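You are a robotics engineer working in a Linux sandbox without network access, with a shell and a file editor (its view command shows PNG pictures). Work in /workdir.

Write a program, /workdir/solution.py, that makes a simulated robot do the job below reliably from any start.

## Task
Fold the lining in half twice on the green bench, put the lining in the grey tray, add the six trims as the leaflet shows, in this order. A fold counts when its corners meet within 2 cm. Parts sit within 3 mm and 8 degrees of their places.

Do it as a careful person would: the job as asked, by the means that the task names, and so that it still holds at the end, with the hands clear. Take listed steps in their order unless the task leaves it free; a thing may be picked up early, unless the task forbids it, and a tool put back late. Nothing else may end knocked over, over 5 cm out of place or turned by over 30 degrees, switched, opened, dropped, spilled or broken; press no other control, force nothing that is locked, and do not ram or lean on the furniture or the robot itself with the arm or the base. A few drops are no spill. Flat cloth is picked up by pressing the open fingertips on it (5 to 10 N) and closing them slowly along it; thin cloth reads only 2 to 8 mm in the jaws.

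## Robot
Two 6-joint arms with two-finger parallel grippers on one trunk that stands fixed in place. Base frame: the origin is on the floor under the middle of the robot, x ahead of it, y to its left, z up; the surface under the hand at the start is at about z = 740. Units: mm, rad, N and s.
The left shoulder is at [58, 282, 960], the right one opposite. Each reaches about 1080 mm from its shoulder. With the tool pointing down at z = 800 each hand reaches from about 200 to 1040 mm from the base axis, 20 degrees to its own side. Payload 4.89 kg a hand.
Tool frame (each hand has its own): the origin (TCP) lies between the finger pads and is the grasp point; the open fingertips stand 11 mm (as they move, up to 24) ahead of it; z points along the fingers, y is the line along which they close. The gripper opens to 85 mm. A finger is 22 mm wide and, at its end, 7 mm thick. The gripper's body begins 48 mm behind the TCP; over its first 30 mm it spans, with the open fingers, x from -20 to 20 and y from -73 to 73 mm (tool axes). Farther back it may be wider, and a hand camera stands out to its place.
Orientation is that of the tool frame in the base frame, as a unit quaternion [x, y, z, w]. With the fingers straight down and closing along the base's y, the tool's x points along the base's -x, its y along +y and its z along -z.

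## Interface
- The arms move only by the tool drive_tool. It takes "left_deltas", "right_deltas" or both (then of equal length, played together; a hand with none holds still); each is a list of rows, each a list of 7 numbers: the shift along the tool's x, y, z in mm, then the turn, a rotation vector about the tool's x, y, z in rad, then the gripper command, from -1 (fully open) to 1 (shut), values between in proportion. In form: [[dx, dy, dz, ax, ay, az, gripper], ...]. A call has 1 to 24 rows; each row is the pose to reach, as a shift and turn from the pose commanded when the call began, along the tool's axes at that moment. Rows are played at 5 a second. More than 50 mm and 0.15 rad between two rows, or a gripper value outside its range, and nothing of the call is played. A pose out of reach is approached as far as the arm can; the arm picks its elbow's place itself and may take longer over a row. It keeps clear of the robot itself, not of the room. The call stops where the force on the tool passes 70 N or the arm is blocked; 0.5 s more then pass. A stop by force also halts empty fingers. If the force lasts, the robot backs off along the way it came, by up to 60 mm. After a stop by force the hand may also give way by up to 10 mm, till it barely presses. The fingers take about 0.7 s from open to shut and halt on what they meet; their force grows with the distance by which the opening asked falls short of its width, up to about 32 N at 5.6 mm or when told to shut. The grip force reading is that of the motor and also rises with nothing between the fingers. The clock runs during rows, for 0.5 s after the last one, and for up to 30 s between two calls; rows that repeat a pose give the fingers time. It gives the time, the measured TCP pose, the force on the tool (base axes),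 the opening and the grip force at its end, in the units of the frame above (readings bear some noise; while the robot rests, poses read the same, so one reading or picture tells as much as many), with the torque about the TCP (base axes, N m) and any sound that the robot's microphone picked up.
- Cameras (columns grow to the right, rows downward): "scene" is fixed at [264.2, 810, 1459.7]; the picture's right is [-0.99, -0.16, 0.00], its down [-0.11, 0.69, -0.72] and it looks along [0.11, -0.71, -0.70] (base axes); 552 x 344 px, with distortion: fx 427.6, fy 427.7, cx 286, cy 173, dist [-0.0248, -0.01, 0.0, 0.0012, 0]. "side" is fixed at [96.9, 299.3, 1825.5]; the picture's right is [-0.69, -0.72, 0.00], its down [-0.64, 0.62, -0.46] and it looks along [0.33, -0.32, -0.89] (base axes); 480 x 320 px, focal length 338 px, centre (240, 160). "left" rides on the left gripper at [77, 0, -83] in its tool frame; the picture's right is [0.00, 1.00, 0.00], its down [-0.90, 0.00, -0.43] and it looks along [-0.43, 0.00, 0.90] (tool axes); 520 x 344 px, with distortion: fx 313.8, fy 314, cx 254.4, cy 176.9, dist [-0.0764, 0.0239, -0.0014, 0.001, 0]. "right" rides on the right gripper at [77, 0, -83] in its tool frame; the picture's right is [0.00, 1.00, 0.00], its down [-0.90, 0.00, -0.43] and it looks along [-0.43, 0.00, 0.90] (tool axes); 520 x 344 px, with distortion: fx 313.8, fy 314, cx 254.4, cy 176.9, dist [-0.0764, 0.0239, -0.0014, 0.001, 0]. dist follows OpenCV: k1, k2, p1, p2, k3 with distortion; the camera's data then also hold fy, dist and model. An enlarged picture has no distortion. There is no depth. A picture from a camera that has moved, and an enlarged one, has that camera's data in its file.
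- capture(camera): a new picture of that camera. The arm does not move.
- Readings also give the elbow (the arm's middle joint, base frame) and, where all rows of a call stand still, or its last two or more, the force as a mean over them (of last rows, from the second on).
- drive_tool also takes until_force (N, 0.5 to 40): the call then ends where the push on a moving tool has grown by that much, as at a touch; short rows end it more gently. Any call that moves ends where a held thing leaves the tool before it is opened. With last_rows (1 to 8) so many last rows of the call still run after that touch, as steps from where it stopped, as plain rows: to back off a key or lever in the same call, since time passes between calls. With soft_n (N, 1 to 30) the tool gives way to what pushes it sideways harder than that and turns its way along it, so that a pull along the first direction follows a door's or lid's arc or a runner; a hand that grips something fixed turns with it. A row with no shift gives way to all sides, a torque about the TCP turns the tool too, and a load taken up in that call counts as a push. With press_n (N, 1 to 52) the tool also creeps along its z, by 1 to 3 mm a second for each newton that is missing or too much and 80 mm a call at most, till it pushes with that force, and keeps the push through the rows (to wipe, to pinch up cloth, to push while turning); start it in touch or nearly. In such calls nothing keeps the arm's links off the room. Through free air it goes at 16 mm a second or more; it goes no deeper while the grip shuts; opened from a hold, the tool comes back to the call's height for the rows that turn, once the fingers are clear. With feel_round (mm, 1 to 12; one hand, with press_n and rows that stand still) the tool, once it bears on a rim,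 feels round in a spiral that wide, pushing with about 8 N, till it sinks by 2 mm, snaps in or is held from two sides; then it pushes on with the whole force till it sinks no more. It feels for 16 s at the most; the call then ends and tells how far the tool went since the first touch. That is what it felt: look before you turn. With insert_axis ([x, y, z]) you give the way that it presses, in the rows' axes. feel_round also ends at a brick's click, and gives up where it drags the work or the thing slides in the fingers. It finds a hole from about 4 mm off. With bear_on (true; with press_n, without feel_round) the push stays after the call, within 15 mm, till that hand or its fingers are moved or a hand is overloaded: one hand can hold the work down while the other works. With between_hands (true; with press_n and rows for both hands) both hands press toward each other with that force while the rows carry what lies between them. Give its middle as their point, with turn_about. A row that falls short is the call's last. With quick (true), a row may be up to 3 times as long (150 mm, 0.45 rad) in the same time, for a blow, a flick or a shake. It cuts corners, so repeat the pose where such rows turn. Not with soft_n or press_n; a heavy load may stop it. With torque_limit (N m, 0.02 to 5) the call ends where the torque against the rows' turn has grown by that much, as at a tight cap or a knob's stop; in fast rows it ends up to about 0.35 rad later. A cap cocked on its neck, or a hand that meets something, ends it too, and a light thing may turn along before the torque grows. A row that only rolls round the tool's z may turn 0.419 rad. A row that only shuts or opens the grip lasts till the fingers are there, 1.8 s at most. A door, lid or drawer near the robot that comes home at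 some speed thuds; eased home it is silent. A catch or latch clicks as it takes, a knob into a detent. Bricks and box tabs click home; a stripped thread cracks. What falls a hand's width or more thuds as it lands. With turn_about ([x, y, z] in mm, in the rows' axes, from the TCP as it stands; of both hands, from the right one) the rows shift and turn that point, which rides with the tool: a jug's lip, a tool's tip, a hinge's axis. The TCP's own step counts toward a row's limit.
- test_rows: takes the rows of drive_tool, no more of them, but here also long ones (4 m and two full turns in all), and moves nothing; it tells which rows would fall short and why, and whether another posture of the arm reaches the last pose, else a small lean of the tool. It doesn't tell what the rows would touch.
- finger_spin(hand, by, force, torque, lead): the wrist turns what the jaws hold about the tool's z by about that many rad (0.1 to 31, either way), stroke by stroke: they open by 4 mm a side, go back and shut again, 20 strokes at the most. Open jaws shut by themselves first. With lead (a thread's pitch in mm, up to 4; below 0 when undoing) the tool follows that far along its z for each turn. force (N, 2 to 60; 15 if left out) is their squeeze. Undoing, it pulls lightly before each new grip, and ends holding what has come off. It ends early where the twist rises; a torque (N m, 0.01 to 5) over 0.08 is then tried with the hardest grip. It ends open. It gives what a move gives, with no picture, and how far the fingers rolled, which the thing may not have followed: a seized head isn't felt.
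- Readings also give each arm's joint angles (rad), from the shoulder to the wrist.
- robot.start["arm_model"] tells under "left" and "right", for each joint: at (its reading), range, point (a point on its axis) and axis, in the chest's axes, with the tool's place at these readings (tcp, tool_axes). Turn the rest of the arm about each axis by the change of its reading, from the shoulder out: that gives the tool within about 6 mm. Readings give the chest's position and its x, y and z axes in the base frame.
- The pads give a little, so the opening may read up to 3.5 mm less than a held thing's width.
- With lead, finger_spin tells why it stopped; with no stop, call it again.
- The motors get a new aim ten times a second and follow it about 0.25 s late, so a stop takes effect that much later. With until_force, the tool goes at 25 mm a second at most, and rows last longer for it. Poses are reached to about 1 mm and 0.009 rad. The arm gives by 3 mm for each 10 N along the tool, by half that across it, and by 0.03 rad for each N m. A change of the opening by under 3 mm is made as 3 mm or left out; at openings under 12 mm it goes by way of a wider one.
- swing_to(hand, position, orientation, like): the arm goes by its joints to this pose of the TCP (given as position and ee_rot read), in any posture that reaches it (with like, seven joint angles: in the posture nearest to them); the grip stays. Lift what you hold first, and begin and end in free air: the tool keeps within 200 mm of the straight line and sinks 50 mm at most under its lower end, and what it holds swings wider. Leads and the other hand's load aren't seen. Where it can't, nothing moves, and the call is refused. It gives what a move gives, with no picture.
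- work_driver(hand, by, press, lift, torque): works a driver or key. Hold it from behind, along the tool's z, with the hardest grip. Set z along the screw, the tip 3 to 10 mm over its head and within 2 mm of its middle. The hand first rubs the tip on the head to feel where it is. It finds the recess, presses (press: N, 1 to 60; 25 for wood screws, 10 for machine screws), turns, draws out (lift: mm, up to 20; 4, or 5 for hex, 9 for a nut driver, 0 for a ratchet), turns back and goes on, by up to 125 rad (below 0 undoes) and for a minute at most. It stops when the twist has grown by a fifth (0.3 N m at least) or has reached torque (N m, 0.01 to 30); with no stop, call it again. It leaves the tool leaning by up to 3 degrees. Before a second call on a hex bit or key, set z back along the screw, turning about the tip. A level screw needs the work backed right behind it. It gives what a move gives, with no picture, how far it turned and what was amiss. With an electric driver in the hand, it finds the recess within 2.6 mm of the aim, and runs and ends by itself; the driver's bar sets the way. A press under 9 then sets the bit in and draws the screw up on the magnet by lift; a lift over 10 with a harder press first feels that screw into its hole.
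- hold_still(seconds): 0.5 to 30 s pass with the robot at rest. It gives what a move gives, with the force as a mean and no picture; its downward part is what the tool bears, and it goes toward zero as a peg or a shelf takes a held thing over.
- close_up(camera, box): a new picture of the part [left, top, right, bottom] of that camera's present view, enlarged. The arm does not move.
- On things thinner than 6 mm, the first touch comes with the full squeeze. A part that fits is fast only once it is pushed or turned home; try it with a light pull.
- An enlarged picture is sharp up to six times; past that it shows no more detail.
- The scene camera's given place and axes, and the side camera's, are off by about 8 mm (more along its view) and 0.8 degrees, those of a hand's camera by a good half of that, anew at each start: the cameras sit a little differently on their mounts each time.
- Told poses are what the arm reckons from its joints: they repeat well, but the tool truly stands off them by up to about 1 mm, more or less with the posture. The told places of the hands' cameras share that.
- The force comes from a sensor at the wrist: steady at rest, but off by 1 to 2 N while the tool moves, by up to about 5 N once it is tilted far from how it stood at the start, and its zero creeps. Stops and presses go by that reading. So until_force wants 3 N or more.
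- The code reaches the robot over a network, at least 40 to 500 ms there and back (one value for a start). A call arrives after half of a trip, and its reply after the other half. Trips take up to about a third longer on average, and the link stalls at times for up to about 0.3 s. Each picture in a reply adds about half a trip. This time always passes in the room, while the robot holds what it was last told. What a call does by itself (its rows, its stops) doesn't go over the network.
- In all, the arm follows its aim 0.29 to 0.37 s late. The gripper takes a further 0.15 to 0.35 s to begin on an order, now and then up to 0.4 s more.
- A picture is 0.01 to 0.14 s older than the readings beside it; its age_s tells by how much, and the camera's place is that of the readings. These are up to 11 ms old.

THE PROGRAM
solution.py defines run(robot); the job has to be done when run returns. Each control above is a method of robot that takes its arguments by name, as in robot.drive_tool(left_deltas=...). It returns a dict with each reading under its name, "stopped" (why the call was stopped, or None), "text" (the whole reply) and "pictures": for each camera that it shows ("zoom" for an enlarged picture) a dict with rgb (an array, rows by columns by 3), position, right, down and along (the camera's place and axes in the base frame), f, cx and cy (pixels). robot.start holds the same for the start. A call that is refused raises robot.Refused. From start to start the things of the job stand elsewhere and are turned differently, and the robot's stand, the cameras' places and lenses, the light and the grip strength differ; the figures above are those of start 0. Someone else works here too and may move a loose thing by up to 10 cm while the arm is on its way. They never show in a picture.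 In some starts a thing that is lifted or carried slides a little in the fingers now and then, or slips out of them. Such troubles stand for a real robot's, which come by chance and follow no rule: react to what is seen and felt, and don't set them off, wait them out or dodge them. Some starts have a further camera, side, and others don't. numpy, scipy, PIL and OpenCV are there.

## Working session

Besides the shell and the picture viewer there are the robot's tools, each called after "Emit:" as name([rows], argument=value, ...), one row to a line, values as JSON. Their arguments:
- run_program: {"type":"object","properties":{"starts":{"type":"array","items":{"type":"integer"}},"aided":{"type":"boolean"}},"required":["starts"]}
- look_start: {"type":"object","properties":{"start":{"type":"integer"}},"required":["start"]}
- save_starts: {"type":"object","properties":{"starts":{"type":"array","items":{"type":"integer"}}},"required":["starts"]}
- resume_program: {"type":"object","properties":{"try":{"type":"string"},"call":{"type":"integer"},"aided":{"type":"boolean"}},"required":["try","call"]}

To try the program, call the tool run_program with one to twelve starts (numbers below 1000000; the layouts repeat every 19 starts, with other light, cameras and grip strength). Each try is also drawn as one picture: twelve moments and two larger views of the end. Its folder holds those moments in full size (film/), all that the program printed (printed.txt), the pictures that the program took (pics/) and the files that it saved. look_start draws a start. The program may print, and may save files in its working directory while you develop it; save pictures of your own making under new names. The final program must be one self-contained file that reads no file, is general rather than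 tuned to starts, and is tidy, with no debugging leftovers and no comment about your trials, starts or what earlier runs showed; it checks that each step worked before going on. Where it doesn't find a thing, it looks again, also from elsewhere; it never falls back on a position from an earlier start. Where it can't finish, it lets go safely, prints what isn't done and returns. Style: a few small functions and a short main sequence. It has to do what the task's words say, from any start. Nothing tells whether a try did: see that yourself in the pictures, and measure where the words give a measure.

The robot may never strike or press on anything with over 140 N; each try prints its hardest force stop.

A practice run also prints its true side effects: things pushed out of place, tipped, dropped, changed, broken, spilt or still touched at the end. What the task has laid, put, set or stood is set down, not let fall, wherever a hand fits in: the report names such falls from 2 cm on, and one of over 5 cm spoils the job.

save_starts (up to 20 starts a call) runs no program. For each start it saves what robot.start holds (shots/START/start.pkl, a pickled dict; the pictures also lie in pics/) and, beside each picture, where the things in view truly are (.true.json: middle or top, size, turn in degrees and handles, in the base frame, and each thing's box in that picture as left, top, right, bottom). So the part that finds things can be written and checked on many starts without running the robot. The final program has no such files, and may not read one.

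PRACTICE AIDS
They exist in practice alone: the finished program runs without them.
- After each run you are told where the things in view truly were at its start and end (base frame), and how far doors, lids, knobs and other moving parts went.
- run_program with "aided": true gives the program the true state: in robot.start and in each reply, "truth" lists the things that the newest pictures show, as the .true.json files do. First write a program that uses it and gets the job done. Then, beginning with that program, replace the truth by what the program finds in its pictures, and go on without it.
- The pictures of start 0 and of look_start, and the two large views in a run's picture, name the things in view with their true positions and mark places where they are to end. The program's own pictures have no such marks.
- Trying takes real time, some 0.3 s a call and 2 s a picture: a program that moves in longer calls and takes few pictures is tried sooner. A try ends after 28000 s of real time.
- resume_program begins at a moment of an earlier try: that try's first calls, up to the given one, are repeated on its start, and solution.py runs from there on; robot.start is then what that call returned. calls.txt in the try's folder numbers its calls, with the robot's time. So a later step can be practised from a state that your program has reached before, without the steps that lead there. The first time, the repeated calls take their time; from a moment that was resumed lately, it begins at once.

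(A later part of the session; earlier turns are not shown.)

Emit:
run_program(starts=[380,382,383,384,387,388,389,390,392,393,395,397], aided=true)

```text
start 380: the program ran to its end; ended at 371 s after 214 calls; force stops 1, the hardest at 70 N; side effects: none; picture: runs/054_start380/film.png
truly, at the start (base frame, mm): lining middle [407.0, -355.0, 753.0], its own corners [[380.0, -401.0, 741.0], [317.0, -346.0, 741.0], [361.0, -203.0, 741.0], [522.0, -417.0, 741.0]], 38% lying open; green bench top [620.0, 125.0, 740.0], turned 90.0 degrees; grey tray top [360.0, 170.0, 746.0], turned -90.0 degrees; small webbing roll middle [540.0, 433.0, 761.0], turned -9.0 degrees; small thread cone middle [466.0, 446.0, 788.0], turned -84.0 degrees; zip tape roll middle [418.0, 368.0, 764.0], turned -84.0 degrees; wound bobbin middle [406.0, 421.0, 755.0], turned 35.0 degrees; wound bobbin middle [357.0, 361.0, 755.0], turned -50.0 degrees; strap buckle middle [247.0, 392.0, 755.0], turned 75.0 degrees; tray leaflet middle [690.0, -10.0, 873.0], turned -90.0 degrees; roll of pouch cloth middle [854.0, -400.0, 782.0], turned -180.0 degrees; trims board middle [400.0, 401.0, 747.0], turned -84.0 degrees; roll of pouch cloth middle [969.0, -410.0, 790.0], turned -180.0 degrees; grey tray middle [420.0, 170.0, 774.0], turned -90.0 degrees
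truly, at the end (base frame, mm): lining middle [400.0, -240.0, 743.0], its own corners [[312.0, -131.0, 741.0], [497.0, -52.0, 741.0], [591.0, -351.0, 741.0], [282.0, -426.0, 741.0]], 90% lying open; green bench top [620.0, 125.0, 740.0], turned 90.0 degrees; grey tray top [360.0, 170.0, 746.0], turned -90.0 degrees; small webbing roll middle [540.0, 433.0, 761.0], turned -9.0 degrees; small thread cone middle [466.0, 446.0, 788.0], turned -84.0 degrees; zip tape roll middle [418.0, 368.0, 764.0], turned -84.0 degrees; wound bobbin middle [406.0, 421.0, 755.0], turned 35.0 degrees; wound bobbin middle [357.0, 361.0, 755.0], turned -50.0 degrees; strap buckle middle [247.0, 392.0, 755.0], turned 75.0 degrees; trims board middle [400.0, 401.0, 747.0], turned -84.0 degrees; grey tray middle [420.0, 170.0, 774.0], turned -90.0 degrees; tray leaflet middle [690.0, -10.0, 873.0], turned -90.0 degrees

start 382: the program ran to its end; ended at 284 s after 157 calls; force stops 0; side effects: lining is still touched; picture: runs/054_start382/film.png
truly, at the start (base frame, mm): lining middle [426.0, -448.0, 758.0], its own corners [[394.0, -480.0, 741.0], [342.0, -437.0, 755.0], [368.0, -394.0, 745.0], [524.0, -515.0, 741.0]], 27% lying open; green bench top [620.0, 125.0, 740.0], turned 90.0 degrees; grey tray top [360.0, 170.0, 746.0], turned -90.0 degrees; small webbing roll middle [582.0, 346.0, 760.0], turned -114.0 degrees; small thread cone middle [529.0, 421.0, 788.0], turned 93.0 degrees; zip tape roll middle [418.0, 372.0, 764.0], turned -18.0 degrees; wound bobbin middle [312.0, 428.0, 755.0], turned -132.0 degrees; wound bobbin middle [407.0, 433.0, 755.0], turned 87.0 degrees; strap buckle middle [295.0, 350.0, 759.0], turned 19.0 degrees; tray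 leaflet middle [690.0, -10.0, 873.0], turned -90.0 degrees; grey tray middle [420.0, 170.0, 774.0], turned -90.0 degrees; trims board middle [415.0, 390.0, 747.0], turned -90.0 degrees
truly, at the end (base frame, mm): lining middle [443.0, -187.0, 769.0], its own corners [[507.0, -335.0, 741.0], [491.0, -25.0, 771.0], [490.0, -18.0, 778.0], [513.0, -329.0, 741.0]], 38% lying open; green bench top [620.0, 125.0, 740.0], turned 90.0 degrees; grey tray top [360.0, 170.0, 746.0], turned -90.0 degrees; small webbing roll middle [582.0, 346.0, 760.0], turned -114.0 degrees; small thread cone middle [529.0, 421.0, 788.0], turned 93.0 degrees; zip tape roll middle [418.0, 372.0, 764.0], turned -18.0 degrees; wound bobbin middle [312.0, 428.0, 755.0], turned -132.0 degrees; wound bobbin middle [407.0, 433.0, 755.0], turned 87.0 degrees; strap buckle middle [295.0, 350.0, 759.0], turned 19.0 degrees; tray leaflet middle [690.0, -10.0, 873.0], turned -90.0 degrees; grey tray middle [420.0, 170.0, 774.0], turned -90.0 degrees; trims board middle [415.0, 390.0, 747.0], turned -90.0 degrees

start 383: the program ran to its end; ended at 426 s after 216 calls; force stops 0; side effects: none; picture: runs/054_start383/film.png
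truly, at the start (base frame, mm): lining middle [524.0, -470.0, 755.0], its own corners [[510.0, -512.0, 741.0], [435.0, -485.0, 744.0], [473.0, -320.0, 741.0], [630.0, -528.0, 741.0]], 36% lying open; green bench top [720.0, 25.0, 740.0], turned 90.0 degrees; grey tray top [460.0, 70.0, 746.0], turned -90.0 degrees; small webbing roll middle [608.0, 373.0, 760.0], turned -4.0 degrees; small thread cone middle [434.0, 339.0, 788.0], turned 68.0 degrees; zip tape roll middle [547.0, 258.0, 764.0], turned -88.0 degrees; wound bobbin middle [497.0, 314.0, 755.0], turned 154.0 degrees; wound bobbin middle [479.0, 265.0, 755.0], turned -88.0 degrees; strap buckle middle [360.0, 263.0, 753.0], turned -165.0 degrees; grey tray middle [520.0, 70.0, 774.0], turned -90.0 degrees; trims board middle [531.0, 292.0, 747.0], turned -88.0 degrees; tray leaflet middle [790.0, -110.0, 873.0], turned -90.0 degrees; roll of pouch cloth middle [954.0, -500.0, 782.0], turned -180.0 degrees
truly, at the end (base frame, mm): lining middle [548.0, -401.0, 742.0], its own corners [[585.0, -189.0, 741.0], [720.0, -436.0, 741.0], [518.0, -621.0, 741.0], [340.0, -361.0, 741.0]], 88% lying open; green bench top [720.0, 25.0, 740.0], turned 90.0 degrees; grey tray top [460.0, 70.0, 746.0], turned -90.0 degrees; small webbing roll middle [608.0, 373.0, 760.0], turned -4.0 degrees; small thread cone middle [434.0, 339.0, 788.0], turned 68.0 degrees; zip tape roll middle [547.0, 258.0, 764.0], turned -88.0 degrees; wound bobbin middle [497.0, 314.0, 755.0], turned 154.0 degrees; wound bobbin middle [479.0, 265.0, 755.0], turned -88.0 degrees; strap buckle middle [360.0, 263.0, 753.0], turned -165.0 degrees; trims board middle [531.0, 292.0, 747.0], turned -88.0 degrees; tray leaflet middle [790.0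, -110.0, 873.0], turned -90.0 degrees

start 384: the program ran to its end; ended at 254 s after 156 calls; force stops 0; side effects: lining is still touched; picture: runs/054_start384/film.png
truly, at the start (base frame, mm): lining middle [366.0, -433.0, 759.0], its own corners [[320.0, -468.0, 741.0], [298.0, -389.0, 747.0], [323.0, -369.0, 760.0], [451.0, -514.0, 741.0]], 27% lying open; green bench top [620.0, 125.0, 740.0], turned 90.0 degrees; grey tray top [360.0, 170.0, 746.0], turned -90.0 degrees; small webbing roll middle [543.0, 357.0, 761.0], turned 56.0 degrees; small thread cone middle [482.0, 448.0, 788.0], turned -81.0 degrees; zip tape roll middle [435.0, 351.0, 764.0], turned 38.0 degrees; wound bobbin middle [394.0, 424.0, 755.0], turned -47.0 degrees; wound bobbin middle [351.0, 334.0, 755.0], turned 75.0 degrees; strap buckle middle [274.0, 421.0, 759.0], turned -33.0 degrees; tray leaflet middle [691.0, -38.0, 873.0], turned -90.0 degrees; grey tray middle [420.0, 170.0, 774.0], turned -90.0 degrees; trims board middle [396.0, 383.0, 747.0], turned -91.0 degrees; roll of pouch cloth middle [854.0, -400.0, 782.0], turned -180.0 degrees
truly, at the end (base frame, mm): lining middle [371.0, -214.0, 742.0], its own corners [[239.0, -314.0, 741.0], [233.0, -58.0, 741.0], [510.0, -47.0, 741.0], [526.0, -366.0, 741.0]], 92% lying open; green bench top [620.0, 125.0, 740.0], turned 90.0 degrees; grey tray top [360.0, 170.0, 746.0], turned -90.0 degrees; small webbing roll middle [543.0, 357.0, 761.0], turned 56.0 degrees; small thread cone middle [482.0, 448.0, 788.0], turned -81.0 degrees; zip tape roll middle [435.0, 351.0, 764.0], turned 38.0 degrees; wound bobbin middle [394.0, 424.0, 755.0], turned -47.0 degrees; wound bobbin middle [351.0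, 334.0, 755.0], turned 75.0 degrees; strap buckle middle [274.0, 421.0, 759.0], turned -33.0 degrees; grey tray middle [420.0, 170.0, 774.0], turned -90.0 degrees; tray leaflet middle [691.0, -38.0, 873.0], turned -90.0 degrees

start 387: the program ran to its end; ended at 345 s after 186 calls; force stops 0; side effects: none; picture: runs/054_start387/film.png
truly, at the start (base frame, mm): lining middle [359.0, -552.0, 758.0], its own corners [[320.0, -564.0, 741.0], [282.0, -499.0, 750.0], [344.0, -476.0, 791.0], [409.0, -661.0, 741.0]], 29% lying open; green bench top [620.0, 25.0, 740.0], turned 90.0 degrees; grey tray top [360.0, 70.0, 746.0], turned -90.0 degrees; small webbing roll middle [563.0, 351.0, 761.0], turned -111.0 degrees; small thread cone middle [469.0, 332.0, 788.0], turned -87.0 degrees; zip tape roll middle [418.0, 257.0, 764.0], turned -87.0 degrees; wound bobbin middle [400.0, 317.0, 755.0], turned -38.0 degrees; wound bobbin middle [350.0, 264.0, 755.0], turned -87.0 degrees; strap buckle middle [271.0, 353.0, 755.0], turned 64.0 degrees; grey tray middle [420.0, 70.0, 774.0], turned -90.0 degrees; trims board middle [401.0, 291.0, 747.0], turned -87.0 degrees; tray leaflet middle [690.0, -110.0, 873.0], turned -90.0 degrees
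truly, at the end (base frame, mm): lining middle [366.0, 71.0, 750.0], its own corners [[425.0, 9.0, 750.0], [440.0, -11.0, 748.0], [435.0, -13.0, 748.0], [431.0, -11.0, 747.0]], 26% lying open; green bench top [620.0, 25.0, 740.0], turned 90.0 degrees; grey tray top [360.0, 70.0, 746.0], turned -90.0 degrees; small webbing roll middle [563.0, 351.0, 761.0], turned -111.0 degrees; small thread cone middle [469.0, 332.0, 788.0], turned -87.0 degrees; zip tape roll middle [418.0, 257.0, 764.0], turned -87.0 degrees; wound bobbin middle [400.0, 317.0, 755.0], turned -38.0 degrees; wound bobbin middle [350.0, 264.0, 755.0], turned -87.0 degrees; strap buckle middle [271.0, 353.0, 755.0], turned 64.0 degrees; grey tray middle [420.0, 70.0, 774.0], turned -90.0 degrees; trims board middle [401.0, 291.0, 747.0], turned -87.0 degrees; tray leaflet middle [690.0, -110.0, 873.0], turned -90.0 degrees

start 388: the program ran to its end; ended at 471 s after 259 calls; force stops 0; side effects: none; picture: runs/054_start388/film.png
truly, at the start (base frame, mm): lining middle [442.0, -526.0, 756.0], its own corners [[397.0, -546.0, 741.0], [368.0, -474.0, 748.0], [443.0, -446.0, 747.0], [493.0, -634.0, 741.0]], 32% lying open; green bench top [670.0, 75.0, 740.0], turned 90.0 degrees; grey tray top [410.0, 120.0, 746.0], turned -90.0 degrees; small webbing roll middle [634.0, 401.0, 759.0], turned -174.0 degrees; small thread cone middle [489.0, 402.0, 788.0], turned -18.0 degrees; zip tape roll middle [480.0, 305.0, 764.0], turned -90.0 degrees; wound bobbin middle [418.0, 344.0, 755.0], turned 171.0 degrees; wound bobbin middle [373.0, 383.0, 755.0], turned -103.0 degrees; strap buckle middle [565.0, 313.0, 755.0], turned 3.0 degrees; tray leaflet middle [740.0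, -60.0, 873.0], turned -90.0 degrees; trims board middle [465.0, 340.0, 747.0], turned -90.0 degrees; grey tray middle [470.0, 120.0, 774.0], turned -90.0 degrees; roll of pouch cloth middle [904.0, -450.0, 782.0], turned -180.0 degrees
truly, at the end (base frame, mm): lining middle [403.0, 102.0, 750.0], its own corners [[505.0, 90.0, 749.0], [463.0, 10.0, 748.0], [466.0, 10.0, 748.0], [466.0, 17.0, 747.0]], 27% lying open; green bench top [670.0, 75.0, 740.0], turned 90.0 degrees; grey tray top [410.0, 120.0, 746.0], turned -90.0 degrees; small webbing roll middle [634.0, 401.0, 759.0], turned -174.0 degrees; small thread cone middle [489.0, 402.0, 788.0], turned -18.0 degrees; zip tape roll middle [480.0, 305.0, 764.0], turned -90.0 degrees; wound bobbin middle [418.0, 344.0, 755.0], turned 171.0 degrees; wound bobbin middle [373.0, 383.0, 755.0], turned -103.0 degrees; strap buckle middle [565.0, 313.0, 755.0], turned 3.0 degrees; grey tray middle [470.0, 120.0, 774.0], turned -90.0 degrees; trims board middle [465.0, 340.0, 747.0], turned -90.0 degrees; tray leaflet middle [740.0, -60.0, 873.0], turned -90.0 degrees

start 389: the program ran to its end; ended at 402 s after 217 calls; force stops 0; side effects: none; picture: runs/054_start389/film.png
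truly, at the start (base frame, mm): lining middle [388.0, -389.0, 755.0], its own corners [[360.0, -418.0, 741.0], [299.0, -371.0, 745.0], [355.0, -286.0, 741.0], [481.0, -476.0, 741.0]], 32% lying open; green bench top [620.0, 175.0, 740.0], turned 90.0 degrees; grey tray top [360.0, 220.0, 746.0], turned -90.0 degrees; small webbing roll middle [570.0, 451.0, 761.0], turned 163.0 degrees; small thread cone middle [461.0, 476.0, 788.0], turned -113.0 degrees; zip tape roll middle [417.0, 391.0, 764.0], turned -4.0 degrees; wound bobbin middle [399.0, 465.0, 755.0], turned 105.0 degrees; wound bobbin middle [362.0, 415.0, 755.0], turned -90.0 degrees; strap buckle middle [279.0, 424.0, 759.0], turned 163.0 degrees; tray leaflet middle [690.0, 40.0, 873.0], turned -90.0 degrees; trims board middle [415.0, 440.0, 747.0], turned -90.0 degrees; roll of pouch cloth middle [854.0, -350.0, 782.0], turned -180.0 degrees; grey tray middle [420.0, 220.0, 774.0], turned -90.0 degrees
truly, at the end (base frame, mm): lining middle [377.0, -194.0, 742.0], its own corners [[246.0, -22.0, 741.0], [555.0, -64.0, 741.0], [488.0, -372.0, 741.0], [221.0, -333.0, 743.0]], 94% lying open; green bench top [620.0, 175.0, 740.0], turned 90.0 degrees; grey tray top [360.0, 220.0, 746.0], turned -90.0 degrees; small webbing roll middle [570.0, 451.0, 761.0], turned 163.0 degrees; small thread cone middle [461.0, 476.0, 788.0], turned -113.0 degrees; zip tape roll middle [417.0, 391.0, 764.0], turned -4.0 degrees; wound bobbin middle [399.0, 465.0, 755.0], turned 105.0 degrees; wound bobbin middle [362.0, 415.0, 755.0], turned -90.0 degrees; strap buckle middle [279.0, 424.0, 759.0], turned 163.0 degrees; trims board middle [415.0, 440.0, 747.0], turned -90.0 degrees; grey tray middle [420.0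, 220.0, 774.0], turned -90.0 degrees; tray leaflet middle [690.0, 40.0, 873.0], turned -90.0 degrees

start 390: the program ran to its end; ended at 314 s after 176 calls; force stops 0; side effects: lining is still touched; picture: runs/054_start390/film.png
truly, at the start (base frame, mm): lining middle [487.0, -411.0, 754.0], its own corners [[447.0, -431.0, 741.0], [411.0, -368.0, 745.0], [550.0, -257.0, 741.0], [549.0, -514.0, 741.0]], 37% lying open; green bench top [670.0, 75.0, 740.0], turned 90.0 degrees; grey tray top [410.0, 120.0, 746.0], turned -90.0 degrees; small webbing roll middle [603.0, 414.0, 760.0], turned 78.0 degrees; small thread cone middle [338.0, 397.0, 788.0], turned 24.0 degrees; zip tape roll middle [472.0, 302.0, 764.0], turned -90.0 degrees; wound bobbin middle [466.0, 378.0, 755.0], turned 28.0 degrees; wound bobbin middle [405.0, 376.0, 755.0], turned 53.0 degrees; strap buckle middle [303.0, 286.0, 755.0], turned 1.0 degrees; tray leaflet middle [740.0, -60.0, 873.0], turned -90.0 degrees; grey tray middle [470.0, 120.0, 774.0], turned -90.0 degrees; trims board middle [457.0, 337.0, 747.0], turned -90.0 degrees; roll of pouch cloth middle [904.0, -450.0, 782.0], turned -180.0 degrees
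truly, at the end (base frame, mm): lining middle [443.0, -230.0, 769.0], its own corners [[508.0, -375.0, 742.0], [498.0, -67.0, 776.0], [500.0, -64.0, 780.0], [512.0, -372.0, 743.0]], 37% lying open; green bench top [670.0, 75.0, 740.0], turned 90.0 degrees; grey tray top [410.0, 120.0, 746.0], turned -90.0 degrees; small webbing roll middle [603.0, 414.0, 760.0], turned 78.0 degrees; small thread cone middle [338.0, 397.0, 788.0], turned 24.0 degrees; zip tape roll middle [472.0, 302.0, 764.0], turned -90.0 degrees; wound bobbin middle [466.0, 378.0, 755.0], turned 28.0 degrees; wound bobbin middle [405.0, 376.0, 755.0], turned 53.0 degrees; strap buckle middle [303.0, 286.0, 755.0], turned 1.0 degrees; grey tray middle [470.0, 120.0, 774.0], turned -90.0 degrees; tray leaflet middle [740.0, -60.0, 873.0], turned -90.0 degrees; trims board middle [457.0, 337.0, 747.0], turned -90.0 degrees

start 392: the program ran to its end; ended at 391 s after 216 calls; force stops 0; side effects: none; picture: runs/054_start392/film.png
truly, at the start (base frame, mm): lining middle [437.0, -505.0, 757.0], its own corners [[404.0, -528.0, 741.0], [350.0, -473.0, 741.0], [394.0, -463.0, 773.0], [513.0, -596.0, 741.0]], 28% lying open; green bench top [670.0, 75.0, 740.0], turned 90.0 degrees; grey tray top [410.0, 120.0, 746.0], turned -90.0 degrees; small webbing roll middle [490.0, 392.0, 761.0], turned 176.0 degrees; small thread cone middle [588.0, 473.0, 759.0], turned -164.0 degrees; zip tape roll middle [501.0, 302.0, 764.0], turned 120.0 degrees; wound bobbin middle [412.0, 380.0, 755.0], turned -90.0 degrees; wound bobbin middle [409.0, 332.0, 755.0], turned 83.0 degrees; strap buckle middle [327.0, 366.0, 759.0], turned 7.0 degrees; tray leaflet middle [740.0,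 -60.0, 873.0], turned -90.0 degrees; grey tray middle [470.0, 120.0, 774.0], turned -90.0 degrees; trims board middle [465.0, 340.0, 747.0], turned -90.0 degrees
truly, at the end (base frame, mm): lining middle [517.0, -264.0, 744.0], its own corners [[535.0, -101.0, 741.0], [687.0, -374.0, 741.0], [503.0, -389.0, 741.0], [369.0, -130.0, 741.0]], 72% lying open; green bench top [670.0, 75.0, 740.0], turned 90.0 degrees; grey tray top [410.0, 120.0, 746.0], turned -90.0 degrees; small webbing roll middle [490.0, 392.0, 761.0], turned 176.0 degrees; small thread cone middle [588.0, 473.0, 759.0], turned -164.0 degrees; zip tape roll middle [501.0, 302.0, 764.0], turned 120.0 degrees; wound bobbin middle [412.0, 380.0, 755.0], turned -90.0 degrees; wound bobbin middle [409.0, 332.0, 755.0], turned 83.0 degrees; strap buckle middle [327.0, 366.0, 759.0], turned 7.0 degrees; trims board middle [465.0, 340.0, 747.0], turned -90.0 degrees; grey tray middle [470.0, 120.0, 774.0], turned -90.0 degrees; tray leaflet middle [743.0, -59.0, 873.0], turned -89.0 degrees

start 393: the program ran to its end; ended at 344 s after 214 calls; force stops 0; side effects: none; picture: runs/054_start393/film.png
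truly, at the start (base frame, mm): lining middle [448.0, -456.0, 754.0], its own corners [[422.0, -498.0, 741.0], [353.0, -455.0, 741.0], [413.0, -302.0, 741.0], [549.0, -519.0, 741.0]], 37% lying open; green bench top [620.0, 125.0, 740.0], turned 90.0 degrees; grey tray top [360.0, 170.0, 746.0], turned -90.0 degrees; small webbing roll middle [539.0, 377.0, 761.0], turned 18.0 degrees; small thread cone middle [550.0, 485.0, 784.0], turned 137.0 degrees; zip tape roll middle [397.0, 363.0, 764.0], turned 83.0 degrees; wound bobbin middle [425.0, 426.0, 755.0], turned 8.0 degrees; wound bobbin middle [328.0, 362.0, 755.0], turned -126.0 degrees; strap buckle middle [265.0, 361.0, 755.0], turned -177.0 degrees; tray leaflet middle [690.0, -10.0, 873.0], turned -90.0 degrees; grey tray middle [420.0, 170.0, 774.0], turned -90.0 degrees; trims board middle [414.0, 404.0, 747.0], turned -94.0 degrees; roll of pouch cloth middle [854.0, -400.0, 782.0], turned -180.0 degrees
truly, at the end (base frame, mm): lining middle [433.0, -249.0, 741.0], its own corners [[296.0, -428.0, 741.0], [260.0, -116.0, 741.0], [565.0, -71.0, 741.0], [606.0, -380.0, 741.0]], 98% lying open; green bench top [620.0, 125.0, 740.0], turned 90.0 degrees; grey tray top [360.0, 170.0, 746.0], turned -90.0 degrees; small webbing roll middle [539.0, 377.0, 761.0], turned 18.0 degrees; small thread cone middle [550.0, 485.0, 784.0], turned 137.0 degrees; zip tape roll middle [397.0, 363.0, 764.0], turned 83.0 degrees; wound bobbin middle [425.0, 426.0, 755.0], turned 8.0 degrees; wound bobbin middle [328.0, 362.0, 755.0], turned -126.0 degrees; strap buckle middle [265.0, 361.0, 755.0], turned -177.0 degrees; trims board middle [414.0, 404.0, 747.0], turned -94.0 degrees; grey tray middle [420.0, 170.0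, 774.0], turned -90.0 degrees; tray leaflet middle [690.0, -10.0, 873.0], turned -90.0 degrees

start 395: the program ran to its end; ended at 259 s after 138 calls; force stops 0; side effects: lining is still touched; picture: runs/054_start395/film.png
truly, at the start (base frame, mm): lining middle [479.0, -492.0, 757.0], its own corners [[443.0, -518.0, 741.0], [434.0, -497.0, 758.0], [440.0, -371.0, 741.0], [587.0, -550.0, 741.0]], 31% lying open; green bench top [670.0, 75.0, 740.0], turned 90.0 degrees; grey tray top [410.0, 120.0, 746.0], turned -90.0 degrees; small webbing roll middle [611.0, 299.0, 761.0], turned -123.0 degrees; small thread cone middle [539.0, 429.0, 784.0], turned -84.0 degrees; zip tape roll middle [480.0, 305.0, 764.0], turned -90.0 degrees; wound bobbin middle [370.0, 293.0, 755.0], turned 114.0 degrees; wound bobbin middle [411.0, 358.0, 755.0], turned -111.0 degrees; strap buckle middle [332.0, 344.0, 760.0], turned -177.0 degrees; grey tray middle [470.0, 120.0, 774.0], turned -90.0 degrees; tray leaflet middle [740.0, -60.0, 873.0], turned -90.0 degrees; trims board middle [465.0, 340.0, 747.0], turned -90.0 degrees
truly, at the end (base frame, mm): lining middle [443.0, -234.0, 770.0], its own corners [[508.0, -380.0, 741.0], [452.0, -83.0, 755.0], [498.0, -67.0, 782.0], [512.0, -378.0, 741.0]], 37% lying open; green bench top [670.0, 75.0, 740.0], turned 90.0 degrees; grey tray top [410.0, 120.0, 746.0], turned -90.0 degrees; small webbing roll middle [611.0, 299.0, 761.0], turned -123.0 degrees; small thread cone middle [539.0, 429.0, 784.0], turned -84.0 degrees; zip tape roll middle [480.0, 305.0, 764.0], turned -90.0 degrees; wound bobbin middle [370.0, 293.0, 755.0], turned 114.0 degrees; wound bobbin middle [411.0, 358.0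, 755.0], turned -111.0 degrees; strap buckle middle [332.0, 344.0, 760.0], turned -177.0 degrees; grey tray middle [470.0, 120.0, 774.0], turned -90.0 degrees; tray leaflet middle [740.0, -60.0, 873.0], turned -90.0 degrees; trims board middle [465.0, 340.0, 747.0], turned -90.0 degrees

start 397: the program ran to its end; ended at 400 s after 221 calls; force stops 0; side effects: none; picture: runs/054_start397/film.png
truly, at the start (base frame, mm): lining middle [485.0, -383.0, 756.0], its own corners [[445.0, -404.0, 741.0], [433.0, -383.0, 754.0], [452.0, -308.0, 743.0], [557.0, -458.0, 741.0]], 26% lying open; green bench top [620.0, 125.0, 740.0], turned 90.0 degrees; grey tray top [360.0, 170.0, 746.0], turned -90.0 degrees; small webbing roll middle [543.0, 357.0, 761.0], turned -89.0 degrees; small thread cone middle [447.0, 481.0, 784.0], turned -148.0 degrees; zip tape roll middle [425.0, 341.0, 764.0], turned -79.0 degrees; wound bobbin middle [363.0, 428.0, 755.0], turned -89.0 degrees; wound bobbin middle [364.0, 363.0, 755.0], turned -89.0 degrees; strap buckle middle [275.0, 368.0, 758.0], turned 126.0 degrees; tray leaflet middle [692.0, -66.0, 873.0], turned -90.0 degrees; roll of pouch cloth middle [854.0, -400.0, 782.0], turned -180.0 degrees; grey tray middle [420.0, 170.0, 774.0], turned -90.0 degrees; trims board middle [417.0, 389.0, 747.0], turned -89.0 degrees; roll of pouch cloth middle [969.0, -410.0, 790.0], turned -180.0 degrees
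truly, at the end (base frame, mm): lining middle [436.0, -224.0, 743.0], its own corners [[597.0, -366.0, 741.0], [383.0, -304.0, 742.0], [274.0, -65.0, 741.0], [588.0, -100.0, 741.0]], 82% lying open; green bench top [620.0, 125.0, 740.0], turned 90.0 degrees; grey tray top [360.0, 170.0, 746.0], turned -90.0 degrees; small webbing roll middle [543.0, 357.0, 761.0], turned -89.0 degrees; small thread cone middle [447.0, 481.0, 784.0], turned -148.0 degrees; zip tape roll middle [425.0, 341.0, 764.0], turned -79.0 degrees; wound bobbin middle [363.0, 428.0, 755.0], turned -89.0 degrees; wound bobbin middle [364.0, 363.0, 755.0], turned -89.0 degrees; strap buckle middle [275.0, 368.0, 758.0], turned 126.0 degrees; trims board middle [417.0, 389.0, 747.0], turned -89.0 degrees; tray leaflet middle [692.0, -66.0, 873.0], turned -90.0 degrees; grey tray middle [420.0, 170.0, 774.0], turned -90.0 degrees
```

```bash
cd /workdir; tmp/res 054
```

```text
== 380 0 acts: ppxpppQpppQuppppupux
 FAILED the lining could not be spread flat l[ 449.7 379.6 1079.9] F[-0.8 0.8 0.5] g85.3/0.1 r[ 533.4 -244.7 1151.1] F[ 0. -0.2 -1.7] g84.8/0.0
== 382 0 acts: pppppQuppxx
 flat [311, 304, 315, 316] open 0.98 top 750.0 {}
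 strip True [7, 314, 10, 318] open 0.52 top 755.0 {}
 FAILED the corners of the lining were not found l[549.7 67.7 909.2] F[-0.2 0.6 2.6] g60.1/0.2 r[ 418.5 -109.6 898.4] F[-2.2 1.9 -0.9] g2.0/33.7
== 383 1 acts: pppQpppQppQppppQppx
 FAILED the lining could not be spread flat l[ 449.5 380.1 1080.9] F[-0.6 -0.6 0.6] g85.0/0.0 r[ 634.8 -368.1 1151.6] F[-2.7 -0.1 0. ] g85.0/0.1
== 384 0 acts: pppppppupQpxxx
 flat [297, 255, 312, 315] open 0.95 top 758.0 {}
 FAILED the lining is not in the fingers l[371.5 -76.1 765.3] F[-0.5 -0.9 5. ] g2.0/37.6 r[ 378.1 -356.4 765.7] F[0.7 1. 1.5] g0.0/30.7
== 387 1 acts: ppppppQp
 flat [285, 313, 311, 313] open 0.95 top 756.0 {}
 strip True [314, 7, 317, 5] open 0.51 top 755.0 {}
 packet  size[169.9 160.2] fill 0.953 rot 4 [[5, 2, 0], [4, 1, 0], [-3, -3, 0], [-6, 0, 0]] at [ 500 -252 741] spread 11 top 760.0
 tray  size[162.5 159.4] fill 0.939 rot -5 [[-7, 15, 1], [7, -4, 0], [2, -6, 0], [-1, -4, -1]] at [432 -6 748] spread 25 top 779.0
== 388 0 acts: ppppQQppppppQppp
 flat [299, 305, 314, 316] open 0.96 top 752.0 {}
 strip True [313, 11, 318, 10] open 0.5 top 757.0 {}
 packet  size[162.8 160.6] fill 0.970 rot 6 [[0, 1, 1], [0, -1, 1], [1, -3, -1], [-1, 3, -1]] at [ 489 -200 742] spread 6 top 755.0
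 tray  size[182.9 173.2] fill 0.827 rot -7 [[30, 58, 1], [-12, -21, 0], [-9, -21, 0], [-9, -14, -1]] at [475 31 748] spread 90 top 771.0
== 389 1 acts: pppppQpuppppppQpQpx
 FAILED the lining could not be spread flat l[ 449.5 380.9 1079.8] F[-1. -0.5 -0.6] g85.1/0.1 r[ 488.1 -168.6 1151.5] F[ 0.9 -0.3 0.8] g85.1/0.1
== 390 0 acts: pppppQuppQpxx
 flat [312, 309, 313, 312] open 0.98 top 746.0 {}
 strip True [4, 313, 5, 314] open 0.5 top 754.0 {}
 FAILED the corners of the lining were not found l[551. 25.5 908.2] F[0.7 3.3 1.8] g59.9/0.1 r[ 418.8 -151.2 898.6] F[-1. 4.3 -3. ] g2.0/33.7
== 392 0 acts: pppppuppppupppQpppx
 FAILED the lining could not be spread flat l[ 449.6 380.2 1078.7] F[-0.1 0. -0.1] g85.1/0.1 r[ 611.3 -297.4 1150.9] F[ 1. 0.4 -0.9] g85.1/0.0
== 393 1 acts: pppppQuppQpQpppQppx
 FAILED the lining could not be spread flat l[ 448.9 379.7 1079.9] F[ 0. -0.5 -0.1] g85.2/0.0 r[ 538.9 -249. 1152.4] F[-0.6 -0.6 0.1] g85.2/0.0
== 395 1 acts: pppppQpxx
 flat [313, 306, 311, 316] open 0.96 top 749.0 {}
 strip True [4, 313, 7, 318] open 0.5 top 754.0 {}
 FAILED the corners of the lining were not found l[552.3 16.2 907. ] F[-0.5 1. 0.1] g60.0/0.1 r[ 420.2 -159.5 898.7] F[0.5 0.9 2. ] g2.1/33.9
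== 397 1 acts: ppppQppQupppQpQpppx
 FAILED the lining could not be spread flat l[ 449.5 380.2 1079.9] F[ 0.1 0. -0.3] g85.1/0.0 r[ 522.9 -202.4 1151.4] F[-1.4 0.4 -0.7] g85.1/0.1
```

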